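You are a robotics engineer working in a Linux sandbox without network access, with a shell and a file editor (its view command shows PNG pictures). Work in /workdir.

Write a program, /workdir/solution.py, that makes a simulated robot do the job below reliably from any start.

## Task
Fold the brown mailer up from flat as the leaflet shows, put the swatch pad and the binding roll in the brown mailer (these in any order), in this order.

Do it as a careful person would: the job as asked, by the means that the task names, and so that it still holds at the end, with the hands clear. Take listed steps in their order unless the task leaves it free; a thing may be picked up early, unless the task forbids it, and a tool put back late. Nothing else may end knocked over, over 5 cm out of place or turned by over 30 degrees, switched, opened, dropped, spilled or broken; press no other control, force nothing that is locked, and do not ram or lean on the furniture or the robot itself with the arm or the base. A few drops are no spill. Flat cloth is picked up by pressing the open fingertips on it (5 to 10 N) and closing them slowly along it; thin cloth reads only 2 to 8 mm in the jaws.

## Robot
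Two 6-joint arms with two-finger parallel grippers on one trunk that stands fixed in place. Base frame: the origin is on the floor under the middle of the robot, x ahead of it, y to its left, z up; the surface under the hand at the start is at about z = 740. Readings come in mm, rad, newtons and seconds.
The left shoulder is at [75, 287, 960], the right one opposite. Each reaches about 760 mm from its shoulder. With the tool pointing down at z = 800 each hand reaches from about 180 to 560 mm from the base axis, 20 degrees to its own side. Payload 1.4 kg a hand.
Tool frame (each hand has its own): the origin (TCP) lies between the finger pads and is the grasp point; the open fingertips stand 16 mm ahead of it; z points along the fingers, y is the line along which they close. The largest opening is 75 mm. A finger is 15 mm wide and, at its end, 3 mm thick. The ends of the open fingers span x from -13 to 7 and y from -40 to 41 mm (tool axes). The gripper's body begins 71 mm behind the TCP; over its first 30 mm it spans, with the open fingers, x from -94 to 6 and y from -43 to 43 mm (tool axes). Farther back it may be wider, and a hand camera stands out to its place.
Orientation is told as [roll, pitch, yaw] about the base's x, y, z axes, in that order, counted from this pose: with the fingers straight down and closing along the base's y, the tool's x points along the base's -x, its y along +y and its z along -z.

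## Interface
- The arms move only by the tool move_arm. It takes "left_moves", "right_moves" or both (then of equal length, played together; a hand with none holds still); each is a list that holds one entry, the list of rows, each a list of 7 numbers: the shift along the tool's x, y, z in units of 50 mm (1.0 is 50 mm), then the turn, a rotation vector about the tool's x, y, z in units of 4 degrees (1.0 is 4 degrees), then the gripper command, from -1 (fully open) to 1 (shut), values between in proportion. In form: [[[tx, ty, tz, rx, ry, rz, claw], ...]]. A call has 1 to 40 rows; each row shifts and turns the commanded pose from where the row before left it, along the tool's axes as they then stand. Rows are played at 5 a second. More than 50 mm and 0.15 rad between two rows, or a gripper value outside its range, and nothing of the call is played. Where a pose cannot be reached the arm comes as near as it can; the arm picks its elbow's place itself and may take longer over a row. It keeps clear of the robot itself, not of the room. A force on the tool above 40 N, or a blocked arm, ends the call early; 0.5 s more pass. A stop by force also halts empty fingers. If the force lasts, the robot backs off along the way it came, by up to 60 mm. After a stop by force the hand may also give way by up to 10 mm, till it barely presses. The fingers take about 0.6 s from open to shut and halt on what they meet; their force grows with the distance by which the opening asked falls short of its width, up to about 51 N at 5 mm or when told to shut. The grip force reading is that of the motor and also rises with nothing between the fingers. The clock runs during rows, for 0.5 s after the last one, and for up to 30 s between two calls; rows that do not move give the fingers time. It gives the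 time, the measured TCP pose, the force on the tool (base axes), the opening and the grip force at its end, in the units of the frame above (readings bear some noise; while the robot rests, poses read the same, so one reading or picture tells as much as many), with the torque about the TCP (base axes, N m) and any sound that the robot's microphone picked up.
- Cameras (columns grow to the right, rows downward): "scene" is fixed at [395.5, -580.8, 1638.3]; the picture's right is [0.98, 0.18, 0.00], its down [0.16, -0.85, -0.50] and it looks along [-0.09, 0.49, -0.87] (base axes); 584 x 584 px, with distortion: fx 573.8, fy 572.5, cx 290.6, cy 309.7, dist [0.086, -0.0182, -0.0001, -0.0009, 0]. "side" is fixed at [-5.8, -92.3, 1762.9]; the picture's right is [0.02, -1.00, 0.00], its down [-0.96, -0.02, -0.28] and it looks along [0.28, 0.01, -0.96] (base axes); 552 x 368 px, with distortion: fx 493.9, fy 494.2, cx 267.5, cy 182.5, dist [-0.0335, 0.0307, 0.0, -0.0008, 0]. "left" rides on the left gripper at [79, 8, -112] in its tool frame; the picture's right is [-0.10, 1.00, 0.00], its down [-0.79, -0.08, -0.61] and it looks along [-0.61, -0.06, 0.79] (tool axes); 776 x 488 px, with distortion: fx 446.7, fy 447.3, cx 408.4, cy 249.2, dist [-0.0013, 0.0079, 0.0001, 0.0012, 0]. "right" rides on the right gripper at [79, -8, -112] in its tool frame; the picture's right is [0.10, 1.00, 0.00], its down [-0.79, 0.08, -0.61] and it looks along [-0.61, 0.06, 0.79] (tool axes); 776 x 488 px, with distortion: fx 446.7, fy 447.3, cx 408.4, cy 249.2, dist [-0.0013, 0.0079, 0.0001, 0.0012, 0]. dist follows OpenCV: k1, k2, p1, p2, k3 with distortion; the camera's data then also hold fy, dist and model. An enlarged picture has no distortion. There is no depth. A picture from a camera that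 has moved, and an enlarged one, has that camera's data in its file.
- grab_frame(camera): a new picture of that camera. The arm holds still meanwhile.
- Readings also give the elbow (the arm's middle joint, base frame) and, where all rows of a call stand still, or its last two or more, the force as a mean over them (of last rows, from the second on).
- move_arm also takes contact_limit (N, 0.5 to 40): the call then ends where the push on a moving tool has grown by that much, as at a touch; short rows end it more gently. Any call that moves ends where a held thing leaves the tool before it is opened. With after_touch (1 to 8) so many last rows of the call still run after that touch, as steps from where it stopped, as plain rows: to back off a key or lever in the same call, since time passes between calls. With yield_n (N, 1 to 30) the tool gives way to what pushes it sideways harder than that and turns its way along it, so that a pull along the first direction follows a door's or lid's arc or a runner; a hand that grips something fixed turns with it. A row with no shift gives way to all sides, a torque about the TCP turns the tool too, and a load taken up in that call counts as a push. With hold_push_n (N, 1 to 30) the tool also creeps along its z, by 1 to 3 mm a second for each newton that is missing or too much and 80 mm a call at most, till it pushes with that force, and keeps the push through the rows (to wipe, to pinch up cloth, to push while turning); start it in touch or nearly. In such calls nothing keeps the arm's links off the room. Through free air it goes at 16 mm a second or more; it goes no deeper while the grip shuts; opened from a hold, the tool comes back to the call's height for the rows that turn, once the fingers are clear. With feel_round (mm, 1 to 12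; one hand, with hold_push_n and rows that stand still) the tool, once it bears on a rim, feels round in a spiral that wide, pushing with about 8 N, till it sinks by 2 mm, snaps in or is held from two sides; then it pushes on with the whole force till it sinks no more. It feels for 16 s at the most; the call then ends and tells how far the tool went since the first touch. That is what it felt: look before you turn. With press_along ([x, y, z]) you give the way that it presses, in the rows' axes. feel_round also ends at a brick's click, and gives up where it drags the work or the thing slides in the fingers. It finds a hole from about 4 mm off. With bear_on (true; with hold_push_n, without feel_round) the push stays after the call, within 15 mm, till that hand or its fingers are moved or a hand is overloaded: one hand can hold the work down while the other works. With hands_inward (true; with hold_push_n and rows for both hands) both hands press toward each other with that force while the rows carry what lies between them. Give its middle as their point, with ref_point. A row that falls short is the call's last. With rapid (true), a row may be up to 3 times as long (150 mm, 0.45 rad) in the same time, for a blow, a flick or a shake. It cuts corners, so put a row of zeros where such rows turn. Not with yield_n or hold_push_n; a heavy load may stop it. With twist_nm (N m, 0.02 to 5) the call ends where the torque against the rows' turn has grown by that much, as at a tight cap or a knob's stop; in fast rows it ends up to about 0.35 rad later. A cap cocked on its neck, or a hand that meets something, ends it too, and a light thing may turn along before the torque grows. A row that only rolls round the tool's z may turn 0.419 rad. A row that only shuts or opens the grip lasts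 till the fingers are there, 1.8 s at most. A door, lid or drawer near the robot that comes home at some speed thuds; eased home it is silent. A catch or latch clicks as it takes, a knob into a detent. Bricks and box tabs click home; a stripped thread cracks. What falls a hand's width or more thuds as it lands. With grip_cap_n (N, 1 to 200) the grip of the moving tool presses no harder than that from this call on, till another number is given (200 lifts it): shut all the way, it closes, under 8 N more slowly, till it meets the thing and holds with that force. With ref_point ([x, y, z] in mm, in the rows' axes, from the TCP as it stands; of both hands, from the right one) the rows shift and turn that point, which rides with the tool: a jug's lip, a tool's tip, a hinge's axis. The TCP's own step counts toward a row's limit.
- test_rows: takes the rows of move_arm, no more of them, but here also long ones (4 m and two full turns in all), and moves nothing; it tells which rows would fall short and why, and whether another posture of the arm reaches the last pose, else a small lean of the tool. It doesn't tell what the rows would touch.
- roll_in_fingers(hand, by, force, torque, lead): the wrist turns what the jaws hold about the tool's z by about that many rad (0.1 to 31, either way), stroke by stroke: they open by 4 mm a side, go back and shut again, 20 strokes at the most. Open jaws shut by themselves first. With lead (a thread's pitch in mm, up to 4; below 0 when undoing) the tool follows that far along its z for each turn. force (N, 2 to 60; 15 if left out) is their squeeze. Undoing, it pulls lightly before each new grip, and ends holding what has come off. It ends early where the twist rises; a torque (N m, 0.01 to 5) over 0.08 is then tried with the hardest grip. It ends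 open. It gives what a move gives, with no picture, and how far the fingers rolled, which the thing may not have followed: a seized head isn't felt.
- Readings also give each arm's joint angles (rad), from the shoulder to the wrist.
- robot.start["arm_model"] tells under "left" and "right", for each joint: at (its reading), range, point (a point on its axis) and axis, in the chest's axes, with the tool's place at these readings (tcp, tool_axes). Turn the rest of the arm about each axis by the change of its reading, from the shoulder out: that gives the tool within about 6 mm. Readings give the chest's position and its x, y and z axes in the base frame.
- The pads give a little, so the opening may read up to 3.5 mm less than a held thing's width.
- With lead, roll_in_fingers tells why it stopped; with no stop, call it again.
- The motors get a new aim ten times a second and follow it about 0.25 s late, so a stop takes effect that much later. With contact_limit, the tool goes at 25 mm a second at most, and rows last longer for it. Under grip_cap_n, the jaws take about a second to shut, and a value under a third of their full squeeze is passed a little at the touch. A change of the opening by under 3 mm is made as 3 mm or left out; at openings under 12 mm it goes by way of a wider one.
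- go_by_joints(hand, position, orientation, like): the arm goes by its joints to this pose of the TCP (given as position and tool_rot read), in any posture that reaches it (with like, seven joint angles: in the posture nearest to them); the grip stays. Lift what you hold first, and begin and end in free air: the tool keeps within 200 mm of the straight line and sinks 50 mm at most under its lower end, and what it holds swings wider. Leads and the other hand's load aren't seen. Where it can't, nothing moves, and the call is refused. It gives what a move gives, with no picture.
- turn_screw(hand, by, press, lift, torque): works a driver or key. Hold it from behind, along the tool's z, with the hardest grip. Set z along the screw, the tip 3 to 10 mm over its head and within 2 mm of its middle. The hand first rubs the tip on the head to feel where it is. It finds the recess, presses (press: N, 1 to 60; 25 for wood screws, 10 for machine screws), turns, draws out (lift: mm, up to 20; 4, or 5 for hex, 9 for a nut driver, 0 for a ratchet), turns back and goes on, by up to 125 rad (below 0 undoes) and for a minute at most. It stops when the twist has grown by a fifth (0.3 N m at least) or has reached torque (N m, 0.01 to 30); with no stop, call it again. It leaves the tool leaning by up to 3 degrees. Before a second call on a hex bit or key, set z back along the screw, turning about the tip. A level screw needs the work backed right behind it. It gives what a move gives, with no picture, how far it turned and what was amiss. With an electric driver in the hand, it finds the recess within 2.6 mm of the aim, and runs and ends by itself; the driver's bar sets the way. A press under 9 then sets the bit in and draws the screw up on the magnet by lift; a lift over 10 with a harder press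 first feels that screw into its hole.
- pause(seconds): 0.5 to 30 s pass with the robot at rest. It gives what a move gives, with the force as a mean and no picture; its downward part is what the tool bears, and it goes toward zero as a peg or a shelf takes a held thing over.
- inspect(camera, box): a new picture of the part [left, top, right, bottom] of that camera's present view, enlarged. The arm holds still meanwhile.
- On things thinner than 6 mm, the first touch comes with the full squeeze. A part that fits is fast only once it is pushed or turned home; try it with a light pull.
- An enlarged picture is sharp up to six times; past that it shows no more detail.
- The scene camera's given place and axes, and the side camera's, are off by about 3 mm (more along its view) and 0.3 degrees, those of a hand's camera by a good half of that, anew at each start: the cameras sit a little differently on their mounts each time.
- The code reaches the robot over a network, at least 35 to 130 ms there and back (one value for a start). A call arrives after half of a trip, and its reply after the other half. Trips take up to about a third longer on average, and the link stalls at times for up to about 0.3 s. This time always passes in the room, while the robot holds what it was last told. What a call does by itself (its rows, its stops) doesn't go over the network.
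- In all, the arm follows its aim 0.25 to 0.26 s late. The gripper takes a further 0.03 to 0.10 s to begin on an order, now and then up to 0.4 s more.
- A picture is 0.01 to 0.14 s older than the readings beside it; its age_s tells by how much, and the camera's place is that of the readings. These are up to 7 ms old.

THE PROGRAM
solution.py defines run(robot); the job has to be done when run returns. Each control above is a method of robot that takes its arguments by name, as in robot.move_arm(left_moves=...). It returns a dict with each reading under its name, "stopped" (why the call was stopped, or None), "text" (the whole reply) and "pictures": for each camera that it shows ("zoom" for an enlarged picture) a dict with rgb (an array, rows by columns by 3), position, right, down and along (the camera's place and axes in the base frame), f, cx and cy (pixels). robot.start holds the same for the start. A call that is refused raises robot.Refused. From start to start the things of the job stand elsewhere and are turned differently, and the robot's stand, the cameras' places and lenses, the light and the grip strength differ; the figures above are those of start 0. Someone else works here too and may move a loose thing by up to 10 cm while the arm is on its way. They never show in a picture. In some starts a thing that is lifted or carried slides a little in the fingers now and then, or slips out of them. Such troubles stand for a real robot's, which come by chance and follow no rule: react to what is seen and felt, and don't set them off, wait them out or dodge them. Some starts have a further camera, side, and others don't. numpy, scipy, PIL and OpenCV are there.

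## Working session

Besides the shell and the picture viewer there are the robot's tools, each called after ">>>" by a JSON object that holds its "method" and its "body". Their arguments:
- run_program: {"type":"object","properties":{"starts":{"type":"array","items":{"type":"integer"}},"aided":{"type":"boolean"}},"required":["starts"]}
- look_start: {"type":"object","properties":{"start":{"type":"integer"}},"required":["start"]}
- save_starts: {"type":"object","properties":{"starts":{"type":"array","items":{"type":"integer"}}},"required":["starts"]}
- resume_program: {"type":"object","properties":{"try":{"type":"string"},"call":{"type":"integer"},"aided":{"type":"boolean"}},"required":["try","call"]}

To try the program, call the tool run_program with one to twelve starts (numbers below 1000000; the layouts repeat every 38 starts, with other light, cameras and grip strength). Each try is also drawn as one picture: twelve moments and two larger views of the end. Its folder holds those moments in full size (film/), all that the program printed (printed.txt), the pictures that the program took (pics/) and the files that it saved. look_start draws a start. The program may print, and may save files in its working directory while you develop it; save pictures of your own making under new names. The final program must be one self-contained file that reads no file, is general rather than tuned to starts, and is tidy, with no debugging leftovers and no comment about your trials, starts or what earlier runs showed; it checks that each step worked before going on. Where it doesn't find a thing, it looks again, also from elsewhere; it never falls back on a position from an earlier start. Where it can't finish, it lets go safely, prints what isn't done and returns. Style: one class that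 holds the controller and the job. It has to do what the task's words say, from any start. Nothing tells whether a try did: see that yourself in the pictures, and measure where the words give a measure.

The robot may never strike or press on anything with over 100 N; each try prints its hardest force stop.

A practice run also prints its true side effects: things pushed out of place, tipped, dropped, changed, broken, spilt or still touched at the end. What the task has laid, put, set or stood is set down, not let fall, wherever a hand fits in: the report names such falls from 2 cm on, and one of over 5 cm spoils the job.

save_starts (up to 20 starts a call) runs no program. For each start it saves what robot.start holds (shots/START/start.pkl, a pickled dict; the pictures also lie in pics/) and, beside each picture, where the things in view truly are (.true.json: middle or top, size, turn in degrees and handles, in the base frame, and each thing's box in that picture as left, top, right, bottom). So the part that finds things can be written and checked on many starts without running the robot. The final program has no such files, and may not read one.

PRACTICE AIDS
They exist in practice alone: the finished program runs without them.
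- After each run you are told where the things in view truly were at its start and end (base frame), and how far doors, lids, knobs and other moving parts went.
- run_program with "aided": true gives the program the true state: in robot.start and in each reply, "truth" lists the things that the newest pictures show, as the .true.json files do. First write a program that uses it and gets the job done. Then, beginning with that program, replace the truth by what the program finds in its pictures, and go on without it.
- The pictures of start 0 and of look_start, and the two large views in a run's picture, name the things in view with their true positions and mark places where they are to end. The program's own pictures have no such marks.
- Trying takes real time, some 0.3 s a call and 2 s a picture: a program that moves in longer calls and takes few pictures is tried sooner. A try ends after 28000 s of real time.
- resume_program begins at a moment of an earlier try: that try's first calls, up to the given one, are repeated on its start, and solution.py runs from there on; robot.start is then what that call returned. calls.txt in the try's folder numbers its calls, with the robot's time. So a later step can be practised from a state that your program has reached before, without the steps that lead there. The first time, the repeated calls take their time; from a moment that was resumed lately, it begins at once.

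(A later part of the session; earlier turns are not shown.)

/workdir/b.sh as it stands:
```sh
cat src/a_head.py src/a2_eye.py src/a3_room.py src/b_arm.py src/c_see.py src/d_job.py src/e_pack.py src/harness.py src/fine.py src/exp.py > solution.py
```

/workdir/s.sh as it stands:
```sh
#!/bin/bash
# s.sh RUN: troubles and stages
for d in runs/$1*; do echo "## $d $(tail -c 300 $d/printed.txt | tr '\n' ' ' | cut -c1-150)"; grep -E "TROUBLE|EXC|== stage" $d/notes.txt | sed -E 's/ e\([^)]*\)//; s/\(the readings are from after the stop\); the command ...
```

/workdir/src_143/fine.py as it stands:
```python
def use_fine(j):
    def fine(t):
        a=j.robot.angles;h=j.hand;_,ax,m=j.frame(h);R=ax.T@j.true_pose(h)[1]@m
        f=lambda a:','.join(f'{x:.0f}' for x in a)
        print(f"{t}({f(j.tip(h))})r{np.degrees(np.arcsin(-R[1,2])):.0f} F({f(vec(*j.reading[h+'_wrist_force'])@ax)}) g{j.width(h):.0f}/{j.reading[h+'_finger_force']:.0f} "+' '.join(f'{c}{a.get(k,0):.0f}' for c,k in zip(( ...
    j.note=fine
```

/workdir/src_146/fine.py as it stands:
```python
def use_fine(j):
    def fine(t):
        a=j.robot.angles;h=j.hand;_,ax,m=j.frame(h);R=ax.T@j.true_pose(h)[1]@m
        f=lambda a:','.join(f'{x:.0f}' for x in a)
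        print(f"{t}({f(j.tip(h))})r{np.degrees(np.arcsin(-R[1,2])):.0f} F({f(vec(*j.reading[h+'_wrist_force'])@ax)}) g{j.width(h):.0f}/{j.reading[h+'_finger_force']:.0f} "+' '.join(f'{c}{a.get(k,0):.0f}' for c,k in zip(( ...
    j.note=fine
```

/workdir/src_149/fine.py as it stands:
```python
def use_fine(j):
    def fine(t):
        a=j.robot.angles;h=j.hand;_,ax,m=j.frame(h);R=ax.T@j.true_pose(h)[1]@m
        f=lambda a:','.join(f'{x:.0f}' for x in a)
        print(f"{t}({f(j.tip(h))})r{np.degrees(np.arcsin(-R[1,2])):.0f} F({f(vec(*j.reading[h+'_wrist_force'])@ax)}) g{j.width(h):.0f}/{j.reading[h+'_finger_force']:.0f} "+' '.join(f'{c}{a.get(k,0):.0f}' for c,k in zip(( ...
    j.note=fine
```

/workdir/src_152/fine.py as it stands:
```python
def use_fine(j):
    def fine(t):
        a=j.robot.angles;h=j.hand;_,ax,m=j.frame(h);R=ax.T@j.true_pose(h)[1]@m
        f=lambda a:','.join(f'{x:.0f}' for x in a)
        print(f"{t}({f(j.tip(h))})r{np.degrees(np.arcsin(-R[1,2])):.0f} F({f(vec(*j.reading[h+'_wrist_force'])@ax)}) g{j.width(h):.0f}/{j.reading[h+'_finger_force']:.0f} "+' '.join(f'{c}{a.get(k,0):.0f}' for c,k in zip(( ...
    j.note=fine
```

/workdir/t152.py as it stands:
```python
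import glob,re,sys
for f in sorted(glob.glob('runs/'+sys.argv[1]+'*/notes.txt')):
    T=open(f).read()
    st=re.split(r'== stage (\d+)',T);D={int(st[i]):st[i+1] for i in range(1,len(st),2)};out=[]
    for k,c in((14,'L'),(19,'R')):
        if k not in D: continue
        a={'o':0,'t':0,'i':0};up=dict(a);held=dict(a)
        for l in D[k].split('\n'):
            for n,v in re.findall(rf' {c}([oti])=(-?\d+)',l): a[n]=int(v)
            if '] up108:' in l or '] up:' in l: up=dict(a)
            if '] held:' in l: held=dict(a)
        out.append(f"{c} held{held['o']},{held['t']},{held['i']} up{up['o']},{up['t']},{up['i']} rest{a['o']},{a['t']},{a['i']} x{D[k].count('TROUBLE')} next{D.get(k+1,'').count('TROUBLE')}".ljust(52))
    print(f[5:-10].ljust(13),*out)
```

```bash
cd /workdir && sh b.sh; python3 -m py_compile solution.py
```

```text
(no output)
```

>>> {"method": "run_program", "body": {"starts": [263,264,265,266,269,271,274,277,279,280], "aided": true}}

```text
start 263: the program ran to its end; ended at 1279 s after 798 calls; force stops 1, the hardest at 40 N; side effects: none; picture: runs/154_start263/film.png
truly, at the start (base frame, mm): brown mailer middle [397.0, 164.0, 741.0], turned -110.0 degrees; swatch pad middle [499.0, -118.0, 752.0], turned -173.0 degrees; brown mailer inside top [401.0, 162.0, 743.0], turned -110.0 degrees; binding roll middle [378.0, -111.0, 756.0], turned 120.0 degrees; brown mailer left front ear middle [355.0, 316.0, 741.0], turned to 0.0 degrees (shut 90.0, open 0.0); brown mailer front wall middle [310.0, 196.0, 741.0], turned to 0.0 degrees (shut 90.0, open 0.0); brown mailer left outer wall middle [443.0, 288.0, 741.0], turned to 0.0 degrees (shut 90.0, open 0.0); brown mailer left wall top middle [454.0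, 319.0, 741.0], turned to 0.0 degrees (shut 90.0, open 0.0); tray middle [389.0, -335.0, 767.0], turned -90.0 degrees; brown mailer left inner wall middle [465.0, 348.0, 741.0], turned to 0.0 degrees (shut 90.0, open 0.0); brown mailer left back ear middle [527.0, 253.0, 741.0], turned to 0.0 degrees (shut 90.0, open 0.0); brown mailer back wall middle [485.0, 132.0, 741.0], turned to 0.0 degrees (shut 90.0, open 0.0); brown mailer right front ear middle [267.0, 75.0, 741.0], turned to -0.0 degrees (shut 90.0, open 0.0); brown mailer right outer wall middle [352.0, 39.0, 741.0], turned to 0.0 degrees (shut 90.0, open 0.0); brown mailer right wall top middle [340.0, 9.0, 741.0], turned to 0.0 degrees (shut 90.0, open 0.0); green tag middle [555.0, -520.0, 780.0], turned -90.0 degrees
truly, at the end (base frame, mm): brown mailer middle [443.0, 131.0, 741.0], turned -81.0 degrees; swatch pad middle [449.0, 99.0, 755.0], turned -170.0 degrees; brown mailer inside top [447.0, 131.0, 743.0], turned -81.0 degrees; binding roll middle [437.0, 175.0, 759.0], turned -50.0 degrees; brown mailer right lid wing middle [525.0, 29.0, 864.0], turned to 0.1 degrees (shut 90.0, open 0.0); brown mailer right wall top middle [459.0, 32.0, 799.0], turned to 91.2 degrees (shut 90.0, open 0.0); brown mailer right outer wall middle [460.0, 28.0, 771.0], turned to 89.5 degrees (shut 90.0, open 0.0); brown mailer right front ear middle [424.0, 26.0, 770.0], turned to 89.6 degrees (shut 90.0, open 0.0); brown mailer right inner wall middle [459.0, 35.0, 771.0], turned to 88.1 degrees (shut 90.0, open 0.0); brown mailer right back ear middle [494.0, 37.0, 770.0], turned to 89.6 degrees (shut 90.0, open 0.0); brown mailer lid middle [507.0, 141.0, 862.0], turned to 0.3 degrees (shut 90.0, open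 0.0); brown mailer tuck flap middle [508.0, 141.0, 950.0], turned to -0.0 degrees (shut 90.0, open 0.0); brown mailer front wall middle [380.0, 120.0, 770.0], turned to 89.4 degrees (shut 90.0, open 0.0); brown mailer back wall middle [507.0, 141.0, 771.0], turned to 89.5 degrees (shut 90.0, open 0.0); brown mailer left lid wing middle [487.0, 252.0, 864.0], turned to 5.3 degrees (shut 90.0, open 0.0); brown mailer left wall top middle [428.0, 229.0, 799.0], turned to 92.3 degrees (shut 90.0, open 0.0)
truly, parts that move: brown mailer left front ear turns from 90 (shut) to 0 (open) degrees: 0 at the start, -28.6 to 155.9 on the way, 89.6 at the end; brown mailer front wall turns from 90 (shut) to 0 (open) degrees: 0 at the start, 0 to 147.1 on the way, 89.4 at the end; brown mailer left outer wall turns from 90 (shut) to 0 (open) degrees: 0 at the start, 0 to 91 on the way, 89.5 at the end; brown mailer left wall top turns from 90 (shut) to 0 (open) degrees: 0 at the start, 0 to 99.3 on the way, 92.3 at the end; brown mailer left inner wall turns from 90 (shut) to 0 (open) degrees: 0 at the start, -0.1 to 111.6 on the way, 86.9 at the end; brown mailer left back ear turns from 90 (shut) to 0 (open) degrees: 0 at the start, -48.4 to 155.2 on the way, 89.6 at the end; brown mailer back wall turns from 90 (shut) to 0 (open) degrees: 0 at the start, -0.1 to 151.8 on the way, 89.5 at the end; brown mailer right front ear turns from 90 (shut) to 0 (open) degrees: -0 at the start, -28.6 to 153.6 on the way, 89.6 at the end

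start 264: the program ran to its end; ended at 1355 s after 798 calls; force stops 2, the hardest at 40 N; side effects: none; picture: runs/154_start264/film.png
truly, at the start (base frame, mm): brown mailer middle [214.0, 140.0, 741.0], turned -79.0 degrees; swatch pad middle [375.0, -80.0, 752.0], turned -64.0 degrees; brown mailer inside top [218.0, 141.0, 743.0], turned -79.0 degrees; binding roll middle [256.0, -136.0, 756.0], turned -138.0 degrees; green tag middle [455.0, -570.0, 780.0], turned -90.0 degrees; brown mailer back wall middle [306.0, 159.0, 741.0], turned to -0.0 degrees (shut 90.0, open 0.0); brown mailer lid middle [395.0, 177.0, 741.0], turned to -0.0 degrees (shut 90.0, open 0.0); brown mailer left lid wing middle [374.0, 288.0, 741.0], turned to 0.0 degrees (shut 90.0, open 0.0); brown mailer left back ear middle [279.0, 284.0, 741.0], turned to 0.0 degrees (shut 90.0, open 0.0); tray middle [289.0, -385.0, 767.0], turned -90.0 degrees; red tag middle [515.0, -570.0, 780.0], turned -90.0 degrees; brown mailer tuck flap middle [481.0, 194.0, 741.0], turned to -0.0 degrees (shut 90.0, open 0.0); brown mailer left outer wall middle [188.0, 270.0, 741.0], turned to 0.0 degrees (shut 90.0, open 0.0); brown mailer left wall top middle [181.0, 302.0, 741.0], turned to 0.0 degrees (shut 90.0, open 0.0); brown mailer right lid wing middle [419.0, 66.0, 741.0], turned to 0.0 degrees (shut 90.0, open 0.0); brown mailer right back ear middle [330.0, 32.0, 741.0], turned to 0.0 degrees (shut 90.0, open 0.0)
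truly, at the end (base frame, mm): brown mailer middle [379.0, 116.0, 741.0], turned -80.0 degrees; swatch pad middle [385.0, 85.0, 755.0], turned -170.0 degrees; brown mailer inside top [383.0, 117.0, 743.0], turned -80.0 degrees; binding roll middle [364.0, 158.0, 759.0], turned 159.0 degrees; brown mailer right lid wing middle [462.0, 16.0, 864.0], turned to 0.1 degrees (shut 90.0, open 0.0); brown mailer right wall top middle [396.0, 18.0, 799.0], turned to 91.4 degrees (shut 90.0, open 0.0); brown mailer right outer wall middle [396.0, 14.0, 771.0], turned to 89.5 degrees (shut 90.0, open 0.0); brown mailer right inner wall middle [395.0, 21.0, 771.0], turned to 87.9 degrees (shut 90.0, open 0.0); brown mailer right back ear middle [431.0, 24.0, 770.0], turned to 89.6 degrees (shut 90.0, open 0.0); brown mailer tuck flap middle [442.0, 127.0, 950.0], turned to 0.0 degrees (shut 90.0, open 0.0); brown mailer lid middle [442.0, 127.0, 862.0], turned to 0.9 degrees (shut 90.0, open 0.0); brown mailer front wall middle [315.0, 105.0, 770.0], turned to 89.2 degrees (shut 90.0, open 0.0); brown mailer left lid wing middle [421.0, 239.0, 864.0], turned to 5.5 degrees (shut 90.0, open 0.0); brown mailer back wall middle [442.0, 127.0, 771.0], turned to 89.2 degrees (shut 90.0, open 0.0); brown mailer left wall top middle [362.0, 215.0, 799.0], turned to 91.8 degrees (shut 90.0, open 0.0); brown mailer left front ear middle [326.0, 209.0, 770.0], turned to 89.6 degrees (shut 90.0, open 0.0)
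truly, parts that move: brown mailer back wall turns from 90 (shut) to 0 (open) degrees: -0 at the start, -0.1 to 151.7 on the way, 89.2 at the end; brown mailer lid turns from 90 (shut) to 0 (open) degrees: -0 at the start, -14.2 to 6.5 on the way, 0.9 at the end; brown mailer left lid wing turns from 90 (shut) to 0 (open) degrees: 0 at the start, -0.2 to 14.4 on the way, 5.5 at the end; brown mailer left back ear turns from 90 (shut) to 0 (open) degrees: 0 at the start, -48.3 to 156.6 on the way, 89.6 at the end; brown mailer tuck flap turns from 90 (shut) to 0 (open) degrees: -0 at the start, -0 to -0 on the way, 0 at the end; brown mailer left outer wall turns from 90 (shut) to 0 (open) degrees: 0 at the start, 0 to 91.1 on the way, 89.5 at the end; brown mailer left wall top turns from 90 (shut) to 0 (open) degrees: 0 at the start, 0 to 99.4 on the way, 91.8 at the end; brown mailer right lid wing turns from 90 (shut) to 0 (open) degrees: 0 at the start, 0 to 0.1 on the way, 0.1 at the end

start 265: the program ran to its end; ended at 1358 s after 795 calls; force stops 0; side effects: none; picture: runs/154_start265/film.png
truly, at the start (base frame, mm): brown mailer middle [415.0, 170.0, 741.0], turned -71.0 degrees; swatch pad middle [465.0, -104.0, 752.0], turned 13.0 degrees; brown mailer inside top [419.0, 171.0, 743.0], turned -71.0 degrees; binding roll middle [300.0, -123.0, 756.0], turned -154.0 degrees; brown mailer left front ear middle [286.0, 261.0, 741.0], turned to -0.0 degrees (shut 90.0, open 0.0); brown mailer front wall middle [328.0, 139.0, 741.0], turned to 0.0 degrees (shut 90.0, open 0.0); brown mailer left outer wall middle [372.0, 295.0, 741.0], turned to 0.0 degrees (shut 90.0, open 0.0); brown mailer left wall top middle [361.0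, 325.0, 741.0], turned to 0.0 degrees (shut 90.0, open 0.0); tray middle [339.0, -335.0, 767.0], turned -90.0 degrees; brown mailer left inner wall middle [350.0, 356.0, 741.0], turned to 0.0 degrees (shut 90.0, open 0.0); brown mailer left back ear middle [460.0, 321.0, 741.0], turned to 0.0 degrees (shut 90.0, open 0.0); brown mailer back wall middle [503.0, 200.0, 741.0], turned to -0.0 degrees (shut 90.0, open 0.0); brown mailer right front ear middle [371.0, 18.0, 741.0], turned to -0.0 degrees (shut 90.0, open 0.0); brown mailer right outer wall middle [459.0, 45.0, 741.0], turned to 0.0 degrees (shut 90.0, open 0.0); green tag middle [505.0, -520.0, 780.0], turned -90.0 degrees; brown mailer right wall top middle [469.0, 14.0, 741.0], turned to 0.0 degrees (shut 90.0, open 0.0)
truly, at the end (base frame, mm): brown mailer middle [449.0, 121.0, 741.0], turned -80.0 degrees; swatch pad middle [457.0, 86.0, 755.0], turned 9.0 degrees; brown mailer inside top [453.0, 121.0, 743.0], turned -80.0 degrees; binding roll middle [435.0, 161.0, 759.0], turned -54.0 degrees; brown mailer right lid wing middle [532.0, 20.0, 864.0], turned to 0.0 degrees (shut 90.0, open 0.0); brown mailer right wall top middle [466.0, 22.0, 799.0], turned to 92.7 degrees (shut 90.0, open 0.0); brown mailer right front ear middle [431.0, 16.0, 770.0], turned to 89.6 degrees (shut 90.0, open 0.0); brown mailer right outer wall middle [467.0, 19.0, 771.0], turned to 89.5 degrees (shut 90.0, open 0.0); brown mailer right inner wall middle [465.0, 26.0, 771.0], turned to 86.6 degrees (shut 90.0, open 0.0); brown mailer right back ear middle [501.0, 28.0, 770.0], turned to 89.6 degrees (shut 90.0, open 0.0); brown mailer lid middle [513.0, 132.0, 862.0], turned to 0.1 degrees (shut 90.0, open 0.0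); brown mailer tuck flap middle [514.0, 132.0, 950.0], turned to -0.0 degrees (shut 90.0, open 0.0); brown mailer front wall middle [386.0, 110.0, 770.0], turned to 89.4 degrees (shut 90.0, open 0.0); brown mailer back wall middle [513.0, 131.0, 771.0], turned to 89.5 degrees (shut 90.0, open 0.0); brown mailer left lid wing middle [492.0, 243.0, 864.0], turned to 7.2 degrees (shut 90.0, open 0.0); leaflet middle [640.0, -237.0, 873.0], turned -90.0 degrees
truly, parts that move: brown mailer left front ear turns from 90 (shut) to 0 (open) degrees: -0 at the start, -27.9 to 155.5 on the way, 89.6 at the end; brown mailer front wall turns from 90 (shut) to 0 (open) degrees: 0 at the start, 0 to 146.5 on the way, 89.4 at the end; brown mailer left outer wall turns from 90 (shut) to 0 (open) degrees: 0 at the start, 0 to 92.2 on the way, 89.5 at the end; brown mailer left wall top turns from 90 (shut) to 0 (open) degrees: 0 at the start, -0.2 to 98.6 on the way, 92 at the end; brown mailer left inner wall turns from 90 (shut) to 0 (open) degrees: 0 at the start, -0.1 to 110.1 on the way, 87.3 at the end; brown mailer left back ear turns from 90 (shut) to 0 (open) degrees: 0 at the start, -48.9 to 157.8 on the way, 89.6 at the end; brown mailer back wall turns from 90 (shut) to 0 (open) degrees: -0 at the start, -0.2 to 151.9 on the way, 89.5 at the end; brown mailer right front ear turns from 90 (shut) to 0 (open) degrees: -0 at the start, -27.9 to 151.7 on the way, 89.6 at the end

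start 266: the program ran to its end; ended at 1271 s after 755 calls; force stops 0; side effects: none; picture: runs/154_start266/film.png
truly, at the start (base frame, mm): brown mailer middle [264.0, 113.0, 741.0], turned -97.0 degrees; swatch pad middle [365.0, -191.0, 752.0], turned 107.0 degrees; brown mailer inside top [268.0, 113.0, 743.0], turned -97.0 degrees; binding roll middle [258.0, -192.0, 756.0], turned -101.0 degrees; brown mailer left back ear middle [370.0, 230.0, 741.0], turned to 0.0 degrees (shut 90.0, open 0.0); brown mailer back wall middle [356.0, 102.0, 741.0], turned to -0.0 degrees (shut 90.0, open 0.0); brown mailer left outer wall middle [279.0, 245.0, 741.0], turned to 0.0 degrees (shut 90.0, open 0.0); brown mailer left lid wing middle [462.0, 204.0, 741.0], turned to 0.0 degrees (shut 90.0, open 0.0); brown mailer lid middle [447.0, 91.0, 741.0], turned to -0.0 degrees (shut 90.0, open 0.0); brown mailer left wall top middle [283.0, 277.0, 741.0], turned to 0.0 degrees (shut 90.0, open 0.0); brown mailer left inner wall middle [287.0, 308.0, 741.0], turned to 0.0 degrees (shut 90.0, open 0.0); brown mailer right inner wall middle [240.0, -82.0, 741.0], turned to 0.0 degrees (shut 90.0, open 0.0); brown mailer left front ear middle [188.0, 251.0, 741.0], turned to -0.0 degrees (shut 90.0, open 0.0); brown mailer front wall middle [172.0, 124.0, 741.0], turned to 0.0 degrees (shut 90.0, open 0.0); brown mailer right wall top middle [244.0, -51.0, 741.0], turned to 0.0 degrees (shut 90.0, open 0.0); brown mailer right back ear middle [340.0, -25.0, 741.0], turned to 0.0 degrees (shut 90.0, open 0.0)
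truly, at the end (base frame, mm): brown mailer middle [400.0, 123.0, 741.0], turned -87.0 degrees; swatch pad middle [404.0, 91.0, 755.0], turned 0.0 degrees; brown mailer inside top [404.0, 123.0, 743.0], turned -87.0 degrees; binding roll middle [388.0, 168.0, 759.0], turned -115.0 degrees; brown mailer right lid wing middle [473.0, 13.0, 864.0], turned to 0.0 degrees (shut 90.0, open 0.0); brown mailer right wall top middle [405.0, 23.0, 799.0], turned to 91.4 degrees (shut 90.0, open 0.0); brown mailer right outer wall middle [405.0, 20.0, 771.0], turned to 89.5 degrees (shut 90.0, open 0.0); brown mailer right front ear middle [369.0, 21.0, 770.0], turned to 89.6 degrees (shut 90.0, open 0.0); brown mailer right inner wall middle [405.0, 27.0, 771.0], turned to 87.9 degrees (shut 90.0, open 0.0); brown mailer right back ear middle [441.0, 25.0, 770.0], turned to 89.6 degrees (shut 90.0, open 0.0); brown mailer tuck flap middle [470.0, 127.0, 950.0], turned to 0.0 degrees (shut 90.0, open 0.0); brown mailer lid middle [467.0, 127.0, 862.0], turned to -1.3 degrees (shut 90.0, open 0.0); brown mailer front wall middle [335.0, 120.0, 770.0], turned to 89.1 degrees (shut 90.0, open 0.0); brown mailer left lid wing middle [461.0, 240.0, 864.0], turned to 1.4 degrees (shut 90.0, open 0.0); brown mailer back wall middle [464.0, 127.0, 771.0], turned to 89.1 degrees (shut 90.0, open 0.0); brown mailer left wall top middle [395.0, 223.0, 800.0], turned to 87.9 degrees (shut 90.0, open 0.0)
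truly, parts that move: brown mailer left back ear turns from 90 (shut) to 0 (open) degrees: 0 at the start, -52.7 to 153.7 on the way, 89.6 at the end; brown mailer back wall turns from 90 (shut) to 0 (open) degrees: -0 at the start, -0.1 to 153 on the way, 89.1 at the end; brown mailer left outer wall turns from 90 (shut) to 0 (open) degrees: 0 at the start, -0.1 to 91.1 on the way, 89.5 at the end; brown mailer left lid wing turns from 90 (shut) to 0 (open) degrees: 0 at the start, 0 to 10.8 on the way, 1.4 at the end; brown mailer lid turns from 90 (shut) to 0 (open) degrees: -0 at the start, -16.3 to 7.4 on the way, -1.3 at the end; brown mailer left wall top turns from 90 (shut) to 0 (open) degrees: 0 at the start, 0 to 99.3 on the way, 87.9 at the end; brown mailer left inner wall turns from 90 (shut) to 0 (open) degrees: 0 at the start, -0.1 to 111.7 on the way, 91.4 at the end; brown mailer right inner wall turns from 90 (shut) to 0 (open) degrees: 0 at the start, -0.1 to 110.1 on the way, 87.9 at the end

start 269: the program ran to its end; ended at 1235 s after 732 calls; force stops 0; side effects: none; picture: runs/154_start269/film.png
truly, at the start (base frame, mm): brown mailer middle [420.0, 154.0, 741.0], turned -78.0 degrees; swatch pad middle [478.0, -136.0, 752.0], turned 47.0 degrees; brown mailer inside top [423.0, 155.0, 743.0], turned -78.0 degrees; binding roll middle [319.0, -153.0, 756.0], turned -172.0 degrees; brown mailer left front ear middle [303.0, 260.0, 741.0], turned to -0.0 degrees (shut 90.0, open 0.0); brown mailer front wall middle [329.0, 134.0, 741.0], turned to 0.0 degrees (shut 90.0, open 0.0); brown mailer left outer wall middle [392.0, 283.0, 741.0], turned to 0.0 degrees (shut 90.0, open 0.0); brown mailer left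 wall top middle [385.0, 315.0, 741.0], turned to 0.0 degrees (shut 90.0, open 0.0); brown mailer left inner wall middle [378.0, 346.0, 741.0], turned to 0.0 degrees (shut 90.0, open 0.0); tray middle [439.0, -335.0, 767.0], turned -90.0 degrees; brown mailer left back ear middle [482.0, 299.0, 741.0], turned to 0.0 degrees (shut 90.0, open 0.0); brown mailer back wall middle [511.0, 174.0, 741.0], turned to -0.0 degrees (shut 90.0, open 0.0); brown mailer right front ear middle [357.0, 9.0, 741.0], turned to -0.0 degrees (shut 90.0, open 0.0); brown mailer right outer wall middle [447.0, 24.0, 741.0], turned to 0.0 degrees (shut 90.0, open 0.0); cloth middle [430.0, -679.0, 741.0], its own corners [[295.0, -492.0, 741.0], [296.0, -852.0, 742.0], [556.0, -861.0, 741.0], [555.0, -501.0, 741.0]], 100% lying open; brown mailer right wall top middle [454.0, -7.0, 741.0], turned to 0.0 degrees (shut 90.0, open 0.0)
truly, at the end (base frame, mm): brown mailer middle [448.0, 117.0, 741.0], turned -80.0 degrees; swatch pad middle [453.0, 83.0, 755.0], turned 9.0 degrees; brown mailer inside top [452.0, 117.0, 743.0], turned -80.0 degrees; binding roll middle [439.0, 159.0, 759.0], turned -85.0 degrees; brown mailer right lid wing middle [532.0, 16.0, 864.0], turned to 0.0 degrees (shut 90.0, open 0.0); brown mailer right wall top middle [466.0, 18.0, 799.0], turned to 90.6 degrees (shut 90.0, open 0.0); brown mailer right outer wall middle [466.0, 15.0, 771.0], turned to 89.5 degrees (shut 90.0, open 0.0); brown mailer right front ear middle [431.0, 12.0, 770.0], turned to 89.6 degrees (shut 90.0, open 0.0); brown mailer right inner wall middle [465.0, 22.0, 771.0], turned to 88.7 degrees (shut 90.0, open 0.0); brown mailer right back ear middle [501.0, 24.0, 770.0], turned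 to 89.6 degrees (shut 90.0, open 0.0); brown mailer lid middle [513.0, 128.0, 862.0], turned to -0.1 degrees (shut 90.0, open 0.0); brown mailer tuck flap middle [513.0, 128.0, 950.0], turned to -0.0 degrees (shut 90.0, open 0.0); brown mailer front wall middle [385.0, 105.0, 770.0], turned to 89.3 degrees (shut 90.0, open 0.0); brown mailer back wall middle [512.0, 128.0, 771.0], turned to 89.5 degrees (shut 90.0, open 0.0); brown mailer left lid wing middle [491.0, 239.0, 864.0], turned to 3.9 degrees (shut 90.0, open 0.0); brown mailer left wall top middle [431.0, 215.0, 799.0], turned to 92.3 degrees (shut 90.0, open 0.0)
truly, parts that move: brown mailer left front ear turns from 90 (shut) to 0 (open) degrees: -0 at the start, -27.9 to 156 on the way, 89.6 at the end; brown mailer front wall turns from 90 (shut) to 0 (open) degrees: 0 at the start, 0 to 146.8 on the way, 89.3 at the end; brown mailer left outer wall turns from 90 (shut) to 0 (open) degrees: 0 at the start, 0 to 91.8 on the way, 89.5 at the end; brown mailer left wall top turns from 90 (shut) to 0 (open) degrees: 0 at the start, -0.5 to 98 on the way, 92.3 at the end; brown mailer left inner wall turns from 90 (shut) to 0 (open) degrees: 0 at the start, -0.6 to 113 on the way, 87 at the end; brown mailer left back ear turns from 90 (shut) to 0 (open) degrees: 0 at the start, -51.7 to 156.5 on the way, 89.6 at the end; brown mailer back wall turns from 90 (shut) to 0 (open) degrees: -0 at the start, -0.1 to 152.7 on the way, 89.5 at the end; brown mailer right front ear turns from 90 (shut) to 0 (open) degrees: -0 at the start, -27.9 to 152 on the way, 89.6 at the end

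start 271: the program ran to its end; ended at 1311 s after 787 calls; force stops 2, the hardest at 40 N; side effects: none; picture: runs/154_start271/film.png
truly, at the start (base frame, mm): brown mailer middle [384.0, 141.0, 741.0], turned -86.0 degrees; swatch pad middle [573.0, -130.0, 752.0], turned -44.0 degrees; brown mailer inside top [388.0, 141.0, 743.0], turned -86.0 degrees; binding roll middle [434.0, -136.0, 756.0], turned 24.0 degrees; brown mailer left front ear middle [283.0, 262.0, 741.0], turned to -0.0 degrees (shut 90.0, open 0.0); brown mailer left outer wall middle [374.0, 273.0, 741.0], turned to 0.0 degrees (shut 90.0, open 0.0); brown mailer front wall middle [292.0, 134.0, 741.0], turned to 0.0 degrees (shut 90.0, open 0.0); brown mailer left wall top middle [372.0, 306.0, 741.0], turned to 0.0 degrees (shut 90.0, open 0.0); brown mailer left inner wall middle [369.0, 337.0, 741.0], turned to 0.0 degrees (shut 90.0, open 0.0); brown mailer left back ear middle [466.0, 276.0, 741.0], turned to 0.0 degrees (shut 90.0, open 0.0); brown mailer back wall middle [477.0, 148.0, 741.0], turned to -0.0 degrees (shut 90.0, open 0.0); tray middle [439.0, -385.0, 767.0], turned -90.0 degrees; brown mailer right front ear middle [303.0, 6.0, 741.0], turned to -0.0 degrees (shut 90.0, open 0.0); brown mailer right outer wall middle [395.0, 9.0, 741.0], turned to 0.0 degrees (shut 90.0, open 0.0); brown mailer left lid wing middle [561.0, 269.0, 741.0], turned to 0.0 degrees (shut 90.0, open 0.0); brown mailer right wall top middle [397.0, -23.0, 741.0], turned to 0.0 degrees (shut 90.0, open 0.0)
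truly, at the end (base frame, mm): brown mailer middle [404.0, 140.0, 741.0], turned -82.0 degrees; swatch pad middle [409.0, 107.0, 755.0], turned 7.0 degrees; brown mailer inside top [408.0, 141.0, 743.0], turned -82.0 degrees; binding roll middle [397.0, 184.0, 759.0], turned -73.0 degrees; brown mailer right lid wing middle [485.0, 37.0, 864.0], turned to -0.4 degrees (shut 90.0, open 0.0); brown mailer right wall top middle [418.0, 41.0, 799.0], turned to 93.4 degrees (shut 90.0, open 0.0); brown mailer right outer wall middle [418.0, 38.0, 771.0], turned to 89.5 degrees (shut 90.0, open 0.0); brown mailer right front ear middle [383.0, 36.0, 770.0], turned to 89.6 degrees (shut 90.0, open 0.0); brown mailer right inner wall middle [417.0, 45.0, 771.0], turned to 85.9 degrees (shut 90.0, open 0.0); brown mailer right back ear middle [453.0, 46.0, 770.0], turned to 89.6 degrees (shut 90.0, open 0.0); brown mailer tuck flap middle [471.0, 149.0, 950.0], turned to -0.3 degrees (shut 90.0, open 0.0); brown mailer lid middle [469.0, 149.0, 862.0], turned to -0.3 degrees (shut 90.0, open 0.0); brown mailer front wall middle [341.0, 132.0, 770.0], turned to 89.4 degrees (shut 90.0, open 0.0); brown mailer left lid wing middle [453.0, 261.0, 864.0], turned to 2.5 degrees (shut 90.0, open 0.0); brown mailer back wall middle [468.0, 149.0, 771.0], turned to 89.4 degrees (shut 90.0, open 0.0); brown mailer left wall top middle [391.0, 240.0, 799.0], turned to 92.5 degrees (shut 90.0, open 0.0)
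truly, parts that move: brown mailer left front ear turns from 90 (shut) to 0 (open) degrees: -0 at the start, -33.9 to 157.7 on the way, 89.6 at the end; brown mailer left outer wall turns from 90 (shut) to 0 (open) degrees: 0 at the start, 0 to 91.1 on the way, 89.5 at the end; brown mailer front wall turns from 90 (shut) to 0 (open) degrees: 0 at the start, 0 to 148.2 on the way, 89.4 at the end; brown mailer left wall top turns from 90 (shut) to 0 (open) degrees: 0 at the start, 0 to 99.3 on the way, 92.5 at the end; brown mailer left inner wall turns from 90 (shut) to 0 (open) degrees: 0 at the start, -0.1 to 109 on the way, 86.8 at the end; brown mailer left back ear turns from 90 (shut) to 0 (open) degrees: 0 at the start, -67.8 to 160.5 on the way, 89.6 at the end; brown mailer back wall turns from 90 (shut) to 0 (open) degrees: -0 at the start, -0.1 to 157.6 on the way, 89.4 at the end; brown mailer right front ear turns from 90 (shut) to 0 (open) degrees: -0 at the start, -33.9 to 148.8 on the way, 89.6 at the end

start 274: the program ran to its end; ended at 1166 s after 708 calls; force stops 0; side effects: none; picture: runs/154_start274/film.png
truly, at the start (base frame, mm): brown mailer middle [382.0, 162.0, 741.0], turned -110.0 degrees; swatch pad middle [409.0, -99.0, 752.0], turned -134.0 degrees; brown mailer inside top [386.0, 161.0, 743.0], turned -110.0 degrees; binding roll middle [238.0, -174.0, 756.0], turned 121.0 degrees; brown mailer front wall middle [295.0, 194.0, 741.0], turned to 0.0 degrees (shut 90.0, open 0.0); brown mailer right inner wall middle [314.0, -22.0, 741.0], turned to 0.0 degrees (shut 90.0, open 0.0); brown mailer right wall top middle [325.0, 8.0, 741.0], turned to 0.0 degrees (shut 90.0, open 0.0); brown mailer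 left front ear middle [340.0, 315.0, 741.0], turned to -0.0 degrees (shut 90.0, open 0.0); brown mailer right outer wall middle [336.0, 38.0, 741.0], turned to 0.0 degrees (shut 90.0, open 0.0); brown mailer left outer wall middle [428.0, 287.0, 741.0], turned to 0.0 degrees (shut 90.0, open 0.0); brown mailer right back ear middle [424.0, 10.0, 741.0], turned to 0.0 degrees (shut 90.0, open 0.0); brown mailer back wall middle [469.0, 130.0, 741.0], turned to -0.0 degrees (shut 90.0, open 0.0); brown mailer right front ear middle [251.0, 74.0, 741.0], turned to -0.0 degrees (shut 90.0, open 0.0); brown mailer left wall top middle [439.0, 317.0, 741.0], turned to -0.0 degrees (shut 90.0, open 0.0); brown mailer left back ear middle [512.0, 251.0, 741.0], turned to 0.0 degrees (shut 90.0, open 0.0); brown mailer left inner wall middle [450.0, 347.0, 741.0], turned to 0.0 degrees (shut 90.0, open 0.0)
truly, at the end (base frame, mm): brown mailer middle [400.0, 125.0, 741.0], turned -84.0 degrees; swatch pad middle [405.0, 92.0, 755.0], turned -175.0 degrees; brown mailer inside top [404.0, 125.0, 743.0], turned -84.0 degrees; binding roll middle [388.0, 170.0, 759.0], turned 81.0 degrees; brown mailer right lid wing middle [479.0, 19.0, 864.0], turned to -0.4 degrees (shut 90.0, open 0.0); brown mailer right wall top middle [410.0, 25.0, 800.0], turned to 90.4 degrees (shut 90.0, open 0.0); brown mailer right outer wall middle [411.0, 22.0, 771.0], turned to 89.5 degrees (shut 90.0, open 0.0); brown mailer right front ear middle [375.0, 22.0, 770.0], turned to 89.6 degrees (shut 90.0, open 0.0); brown mailer right inner wall middle [410.0, 29.0, 771.0], turned to 88.9 degrees (shut 90.0, open 0.0); brown mailer right back ear middle [446.0, 29.0, 770.0], turned to 89.6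 degrees (shut 90.0, open 0.0); brown mailer tuck flap middle [471.0, 132.0, 950.0], turned to -0.0 degrees (shut 90.0, open 0.0); brown mailer lid middle [467.0, 132.0, 862.0], turned to -1.6 degrees (shut 90.0, open 0.0); brown mailer front wall middle [336.0, 118.0, 770.0], turned to 89.2 degrees (shut 90.0, open 0.0); brown mailer back wall middle [464.0, 132.0, 771.0], turned to 89.1 degrees (shut 90.0, open 0.0); brown mailer left lid wing middle [455.0, 245.0, 864.0], turned to 2.1 degrees (shut 90.0, open 0.0); brown mailer left wall top middle [389.0, 225.0, 799.0], turned to 92.1 degrees (shut 90.0, open 0.0)
truly, parts that move: brown mailer front wall turns from 90 (shut) to 0 (open) degrees: 0 at the start, 0 to 147.1 on the way, 89.2 at the end; brown mailer right inner wall turns from 90 (shut) to 0 (open) degrees: 0 at the start, -0.1 to 110.8 on the way, 88.9 at the end; brown mailer right wall top turns from 90 (shut) to 0 (open) degrees: 0 at the start, 0 to 99.7 on the way, 90.4 at the end; brown mailer left front ear turns from 90 (shut) to 0 (open) degrees: -0 at the start, -28.7 to 154.9 on the way, 89.6 at the end; brown mailer right outer wall turns from 90 (shut) to 0 (open) degrees: 0 at the start, 0 to 90.7 on the way, 89.5 at the end; brown mailer left outer wall turns from 90 (shut) to 0 (open) degrees: 0 at the start, 0 to 91.1 on the way, 89.5 at the end; brown mailer right back ear turns from 90 (shut) to 0 (open) degrees: 0 at the start, -60.3 to 151.6 on the way, 89.6 at the end; brown mailer back wall turns from 90 (shut) to 0 (open) degrees: -0 at the start, -0.1 to 155.2 on the way, 89.1 at the end

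start 277: the program ran to its end; ended at 1420 s after 869 calls; force stops 0; side effects: none; picture: runs/154_start277/film.png
truly, at the start (base frame, mm): brown mailer middle [285.0, 270.0, 741.0], turned -93.0 degrees; swatch pad middle [414.0, 10.0, 752.0], turned 32.0 degrees; brown mailer inside top [289.0, 269.0, 743.0], turned -93.0 degrees; binding roll middle [278.0, -19.0, 756.0], turned -172.0 degrees; tray middle [339.0, -235.0, 767.0], turned -90.0 degrees; brown mailer front wall middle [192.0, 275.0, 741.0], turned to 0.0 degrees (shut 90.0, open 0.0); green tag middle [505.0, -420.0, 780.0], turned -90.0 degrees; brown mailer left outer wall middle [292.0, 402.0, 741.0], turned to 0.0 degrees (shut 90.0, open 0.0); brown mailer left front ear middle [200.0, 403.0, 741.0], turned to -0.0 degrees (shut 90.0, open 0.0); brown mailer back wall middle [378.0, 264.0, 741.0], turned to -0.0 degrees (shut 90.0, open 0.0); brown mailer left wall top middle [294.0, 434.0, 741.0], turned to 0.0 degrees (shut 90.0, open 0.0); brown mailer left back ear middle [383.0, 393.0, 741.0], turned to 0.0 degrees (shut 90.0, open 0.0); brown mailer right outer wall middle [277.0, 137.0, 741.0], turned to 0.0 degrees (shut 90.0, open 0.0); brown mailer left inner wall middle [296.0, 466.0, 741.0], turned to 0.0 degrees (shut 90.0, open 0.0); brown mailer right front ear middle [186.0, 146.0, 741.0], turned to -0.0 degrees (shut 90.0, open 0.0); cloth middle [330.0, -579.0, 741.0], its own corners [[195.0, -392.0, 741.0], [196.0, -752.0, 742.0], [456.0, -761.0, 741.0], [455.0, -401.0, 741.0]], 100% lying open
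truly, at the end (base frame, mm): brown mailer middle [418.0, 146.0, 741.0], turned -83.0 degrees; swatch pad middle [422.0, 112.0, 755.0], turned 7.0 degrees; brown mailer inside top [422.0, 146.0, 743.0], turned -83.0 degrees; binding roll middle [409.0, 186.0, 759.0], turned 45.0 degrees; brown mailer right lid wing middle [499.0, 42.0, 864.0], turned to -0.2 degrees (shut 90.0, open 0.0); brown mailer right wall top middle [430.0, 46.0, 799.0], turned to 92.5 degrees (shut 90.0, open 0.0); brown mailer right outer wall middle [431.0, 43.0, 771.0], turned to 89.5 degrees (shut 90.0, open 0.0); brown mailer right front ear middle [395.0, 42.0, 770.0], turned to 89.6 degrees (shut 90.0, open 0.0); brown mailer right inner wall middle [430.0, 50.0, 771.0], turned to 86.7 degrees (shut 90.0, open 0.0); brown mailer right back ear middle [465.0, 51.0, 769.0], turned to 89.6 degrees (shut 90.0, open 0.0); brown mailer tuck flap middle [489.0, 155.0, 950.0], turned to -0.0 degrees (shut 90.0, open 0.0); brown mailer lid middle [485.0, 154.0, 862.0], turned to -3.2 degrees (shut 90.0, open 0.0); brown mailer front wall middle [354.0, 138.0, 770.0], turned to 89.3 degrees (shut 90.0, open 0.0); leaflet middle [629.0, -143.0, 873.0], turned -87.0 degrees; brown mailer left lid wing middle [470.0, 267.0, 864.0], turned to 2.4 degrees (shut 90.0, open 0.0); brown mailer left wall top middle [406.0, 245.0, 799.0], turned to 91.7 degrees (shut 90.0, open 0.0)
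truly, parts that move: brown mailer front wall turns from 90 (shut) to 0 (open) degrees: 0 at the start, -0.3 to 145 on the way, 89.3 at the end; brown mailer left outer wall turns from 90 (shut) to 0 (open) degrees: 0 at the start, 0 to 91.1 on the way, 89.5 at the end; brown mailer left front ear turns from 90 (shut) to 0 (open) degrees: -0 at the start, -24.2 to 156.9 on the way, 89.6 at the end; brown mailer back wall turns from 90 (shut) to 0 (open) degrees: -0 at the start, -0.1 to 153.5 on the way, 90.1 at the end; brown mailer left wall top turns from 90 (shut) to 0 (open) degrees: 0 at the start, 0 to 99.4 on the way, 91.7 at the end; brown mailer left back ear turns from 90 (shut) to 0 (open) degrees: 0 at the start, -54.6 to 155.3 on the way, 89.6 at the end; brown mailer right outer wall turns from 90 (shut) to 0 (open) degrees: 0 at the start, 0 to 90.5 on the way, 89.5 at the end; brown mailer left inner wall turns from 90 (shut) to 0 (open) degrees: 0 at the start, -0.1 to 110.9 on the way, 87.6 at the end

start 279: the program ran to its end; ended at 1152 s after 699 calls; force stops 0; side effects: none; picture: runs/154_start279/film.png
truly, at the start (base frame, mm): brown mailer middle [398.0, 75.0, 741.0], turned -103.0 degrees; swatch pad middle [533.0, -195.0, 752.0], turned 109.0 degrees; brown mailer inside top [402.0, 75.0, 743.0], turned -103.0 degrees; binding roll middle [318.0, -220.0, 756.0], turned 91.0 degrees; brown mailer front wall middle [308.0, 96.0, 741.0], turned to 0.0 degrees (shut 90.0, open 0.0); brown mailer right front ear middle [280.0, -30.0, 741.0], turned to -0.0 degrees (shut 90.0, open 0.0); brown mailer left front ear middle [337.0, 221.0, 741.0], turned to -0.0 degrees (shut 90.0, open 0.0); brown mailer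 right inner wall middle [355.0, -116.0, 741.0], turned to 0.0 degrees (shut 90.0, open 0.0); brown mailer right outer wall middle [369.0, -54.0, 741.0], turned to 0.0 degrees (shut 90.0, open 0.0); brown mailer left outer wall middle [427.0, 205.0, 741.0], turned to 0.0 degrees (shut 90.0, open 0.0); brown mailer right wall top middle [362.0, -85.0, 741.0], turned to 0.0 degrees (shut 90.0, open 0.0); brown mailer back wall middle [489.0, 55.0, 741.0], turned to -0.0 degrees (shut 90.0, open 0.0); brown mailer left wall top middle [434.0, 236.0, 741.0], turned to 0.0 degrees (shut 90.0, open 0.0); brown mailer right back ear middle [459.0, -70.0, 741.0], turned to 0.0 degrees (shut 90.0, open 0.0); brown mailer left inner wall middle [441.0, 267.0, 741.0], turned to 0.0 degrees (shut 90.0, open 0.0); brown mailer left back ear middle [516.0, 181.0, 741.0], turned to 0.0 degrees (shut 90.0, open 0.0)
truly, at the end (base frame, mm): brown mailer middle [443.0, 87.0, 741.0], turned -83.0 degrees; swatch pad middle [448.0, 48.0, 755.0], turned 6.0 degrees; brown mailer inside top [447.0, 87.0, 743.0], turned -83.0 degrees; binding roll middle [438.0, 132.0, 759.0], turned 172.0 degrees; brown mailer right lid wing middle [522.0, -18.0, 864.0], turned to 0.0 degrees (shut 90.0, open 0.0); brown mailer right wall top middle [456.0, -13.0, 799.0], turned to 91.0 degrees (shut 90.0, open 0.0); brown mailer right outer wall middle [456.0, -16.0, 771.0], turned to 89.5 degrees (shut 90.0, open 0.0); brown mailer right inner wall middle [455.0, -9.0, 771.0], turned to 88.3 degrees (shut 90.0, open 0.0); brown mailer right back ear middle [491.0, -8.0, 770.0], turned to 89.6 degrees (shut 90.0, open 0.0); brown mailer tuck flap middle [508.0, 95.0, 950.0], turned to 0.0 degrees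 (shut 90.0, open 0.0); brown mailer lid middle [508.0, 95.0, 862.0], turned to 0.4 degrees (shut 90.0, open 0.0); brown mailer front wall middle [379.0, 79.0, 770.0], turned to 89.3 degrees (shut 90.0, open 0.0); brown mailer left lid wing middle [493.0, 207.0, 864.0], turned to 1.0 degrees (shut 90.0, open 0.0); brown mailer back wall middle [507.0, 95.0, 771.0], turned to 89.3 degrees (shut 90.0, open 0.0); brown mailer left wall top middle [431.0, 186.0, 799.0], turned to 92.5 degrees (shut 90.0, open 0.0); brown mailer left front ear middle [395.0, 182.0, 770.0], turned to 89.6 degrees (shut 90.0, open 0.0)
truly, parts that move: brown mailer front wall turns from 90 (shut) to 0 (open) degrees: 0 at the start, 0 to 147.8 on the way, 89.3 at the end; brown mailer right front ear turns from 90 (shut) to 0 (open) degrees: -0 at the start, -32.3 to 150.7 on the way, 89.6 at the end; brown mailer left front ear turns from 90 (shut) to 0 (open) degrees: -0 at the start, -32.3 to 156.8 on the way, 89.6 at the end; brown mailer right inner wall turns from 90 (shut) to 0 (open) degrees: 0 at the start, -0.1 to 107.5 on the way, 88.3 at the end; brown mailer right outer wall turns from 90 (shut) to 0 (open) degrees: 0 at the start, 0 to 90.6 on the way, 89.5 at the end; brown mailer left outer wall turns from 90 (shut) to 0 (open) degrees: 0 at the start, 0 to 91 on the way, 89.5 at the end; brown mailer right wall top turns from 90 (shut) to 0 (open) degrees: 0 at the start, 0 to 99.8 on the way, 91 at the end; brown mailer back wall turns from 90 (shut) to 0 (open) degrees: -0 at the start, -0.1 to 151.8 on the way, 89.3 at the end

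start 280: the program ran to its end; ended at 1384 s after 797 calls; force stops 1, the hardest at 40 N; side effects: none; picture: runs/154_start280/film.png
truly, at the start (base frame, mm): brown mailer middle [280.0, 227.0, 741.0], turned -80.0 degrees; swatch pad middle [390.0, -61.0, 752.0], turned 25.0 degrees; brown mailer inside top [284.0, 228.0, 743.0], turned -80.0 degrees; binding roll middle [257.0, -72.0, 756.0], turned 16.0 degrees; tray middle [339.0, -335.0, 767.0], turned -90.0 degrees; brown mailer back wall middle [372.0, 243.0, 741.0], turned to -0.0 degrees (shut 90.0, open 0.0); green tag middle [505.0, -520.0, 780.0], turned -90.0 degrees; brown mailer left back ear middle [348.0, 369.0, 741.0], turned to 0.0 degrees (shut 90.0, open 0.0); brown mailer left outer wall middle [257.0, 357.0, 741.0], turned to -0.0 degrees (shut 90.0, open 0.0); brown mailer left wall top middle [251.0, 389.0, 741.0], turned to 0.0 degrees (shut 90.0, open 0.0); brown mailer lid middle [462.0, 259.0, 741.0], turned to 0.0 degrees (shut 90.0, open 0.0); brown mailer left lid wing middle [444.0, 371.0, 741.0], turned to 0.0 degrees (shut 90.0, open 0.0); brown mailer left inner wall middle [246.0, 421.0, 741.0], turned to 0.0 degrees (shut 90.0, open 0.0); brown mailer front wall middle [189.0, 211.0, 741.0], turned to 0.0 degrees (shut 90.0, open 0.0); brown mailer left front ear middle [167.0, 337.0, 741.0], turned to -0.0 degrees (shut 90.0, open 0.0); red tag middle [565.0, -520.0, 780.0], turned -90.0 degrees
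truly, at the end (base frame, mm): brown mailer middle [439.0, 135.0, 741.0], turned -80.0 degrees; swatch pad middle [448.0, 103.0, 755.0], turned 9.0 degrees; brown mailer inside top [443.0, 135.0, 743.0], turned -80.0 degrees; binding roll middle [433.0, 179.0, 759.0], turned -19.0 degrees; brown mailer right lid wing middle [525.0, 34.0, 864.0], turned to 0.0 degrees (shut 90.0, open 0.0); brown mailer right wall top middle [456.0, 36.0, 800.0], turned to 84.5 degrees (shut 90.0, open 0.0); brown mailer right outer wall middle [457.0, 33.0, 771.0], turned to 89.5 degrees (shut 90.0, open 0.0); brown mailer right front ear middle [421.0, 30.0, 770.0], turned to 89.6 degrees (shut 90.0, open 0.0); brown mailer right inner wall middle [455.0, 40.0, 772.0], turned to 94.7 degrees (shut 90.0, open 0.0); brown mailer right back ear middle [491.0, 42.0, 769.0], turned to 89.6 degrees (shut 90.0, open 0.0); brown mailer lid middle [506.0, 146.0, 862.0], turned to -2.7 degrees (shut 90.0, open 0.0); brown mailer tuck flap middle [511.0, 147.0, 950.0], turned to -0.0 degrees (shut 90.0, open 0.0); brown mailer front wall middle [376.0, 124.0, 770.0], turned to 89.3 degrees (shut 90.0, open 0.0); brown mailer back wall middle [502.0, 146.0, 771.0], turned to 89.5 degrees (shut 90.0, open 0.0); brown mailer left lid wing middle [485.0, 258.0, 864.0], turned to 5.7 degrees (shut 90.0, open 0.0); brown mailer left wall top middle [422.0, 234.0, 799.0], turned to 92.5 degrees (shut 90.0, open 0.0)
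truly, parts that move: brown mailer back wall turns from 90 (shut) to 0 (open) degrees: -0 at the start, -0.1 to 153 on the way, 89.5 at the end; brown mailer left back ear turns from 90 (shut) to 0 (open) degrees: 0 at the start, -52.8 to 153.8 on the way, 89.6 at the end; brown mailer left outer wall turns from 90 (shut) to 0 (open) degrees: -0 at the start, -0 to 91 on the way, 89.5 at the end; brown mailer left wall top turns from 90 (shut) to 0 (open) degrees: 0 at the start, 0 to 99.4 on the way, 92.5 at the end; brown mailer lid turns from 90 (shut) to 0 (open) degrees: 0 at the start, -16.3 to 5.9 on the way, -2.7 at the end; brown mailer left lid wing turns from 90 (shut) to 0 (open) degrees: 0 at the start, -0.3 to 11.3 on the way, 5.7 at the end; brown mailer left inner wall turns from 90 (shut) to 0 (open) degrees: 0 at the start, -0.1 to 110 on the way, 86.8 at the end; brown mailer front wall turns from 90 (shut) to 0 (open) degrees: 0 at the start, 0 to 146.9 on the way, 89.3 at the end
```

```bash
cd /workdir && cp final_153.py solution.py; ./s.sh 154 | cut -c1-170; python3 t152.py 154
```

```text
## runs/154_start263 
  s15 [852]  (stopped in row 1 (right hand):  at 40 N ): l(-15,98,19) g8/52 Lt=69 Li=112 M[ 0 -3  0] 
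  last stage 25 at 1279.4
## runs/154_start264 
  s2 [207] the rim of the front wall slips off the finger: l(-68,64,90) g75/0  M[ 5 -2 -1] 
  s6 [465]  (right hand out of reach, approached as far as the arm can): r(-41,74,66) g75/0 front=79  
  s6 [520]  (right hand out of reach, approached as far as the arm can): r(-44,74,60) g75/0  M[-4  2  1] 
  s6 [547]  (stopped in row 2 (left hand):  at 40 N ): l(-48,59,6) g50/0  M[-43  18  -3] 
  s6 [569]  (stopped in row 2 (left hand):  at 40 N ): l(-25,47,6) g50/1  M[-16   3  -3] 
  last stage 25 at 1354.8
## runs/154_start265 
  s1 [95] the swatch pad is not between the fingers: r(-45,275,6) g0/42   
  s14 [861] left outer not folded
  s22 [1247]  (stopped in row 23 (right hand): the held thing left the tool; the commanded pose is now the measured one): r(1,-45,104) g
  last stage 25 at 1357.5
## runs/154_start266 
  s2 [228] the rim of the front wall slips off the finger: l(-70,65,91) g75/0   
  last stage 25 at 1270.5
## runs/154_start269 
  s14 [755] the finger does not get under the side: l(-15,209,30) g74/0   
  last stage 25 at 1235.2
## runs/154_start271 
  s8 [496]  (stopped in row 3 (left hand):  at 40 N ): r(51,111,33) g0/40 back=91 Rbe=44 lid=-10 M[-1 11  0] H(-2,7,31) 
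  s20 [1148]  (stopped in row 1 (left hand):  at 40 N ): r(-14,96,18) g8/53 Rt=68 Ri=112 Rbe=90 M[0 3 0] 
  last stage 25 at 1311.4
## runs/154_start274 
  last stage 25 at 1166.0
## runs/154_start277 
  s2 [207] the rim of the front wall slips off the finger: l(-70,60,90) g75/0   
  s19 [1101] right outer not folded
  last stage 25 at 1420.2
## runs/154_start279 
  last stage 25 at 1152.0
## runs/154_start280 
  s2 [221] the rim of the front wall slips off the finger: l(-69,66,91) g75/0   
  s2 [256]  (stopped in row 3 (left hand):  at 40 N ): l(-99,66,6) g67/0   
  last stage 25 at 1384.2
154_start263  L held0,35,16 up87,22,8 rest87,17,6 x0 next1         R held0,34,17 up85,21,10 rest85,17,7 x0 next0       
154_start264  L held0,34,16 up88,21,8 rest88,17,6 x0 next0         R held1,34,17 up87,20,7 rest87,17,7 x0 next0        
154_start265  L held0,35,15 up87,22,6 rest87,17,6 x1 next0         R held0,35,17 up87,21,7 rest87,18,7 x0 next0        
154_start266  L held0,30,17 up88,18,8 rest88,14,8 x0 next0         R held0,39,15 up85,24,6 rest85,19,6 x0 next0        
154_start269  L held0,33,17 up90,20,7 rest50,16,7 x1 next0         R held0,31,20 up87,19,10 rest87,15,8 x0 next0       
154_start271  L held0,35,16 up87,23,7 rest87,18,5 x0 next0         R held0,25,32 up85,15,17 rest85,12,17 x0 next1      
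154_start274  L held0,35,15 up88,22,7 rest48,18,6 x0 next0         R held0,34,15 up86,21,7 rest86,17,5 x0 next0        
154_start277  L held0,34,16 up90,19,6 rest50,17,6 x0 next0         R held11,38,15 up86,24,6 rest86,18,4 x1 next0       
154_start279  L held1,35,15 up85,23,7 rest85,17,5 x0 next0         R held0,33,16 up84,21,7 rest84,16,7 x0 next0        
154_start280  L held0,35,16 up88,21,8 rest88,18,6 x0 next0         R held0,29,21 up86,17,11 rest86,14,9 x0 next0       
```

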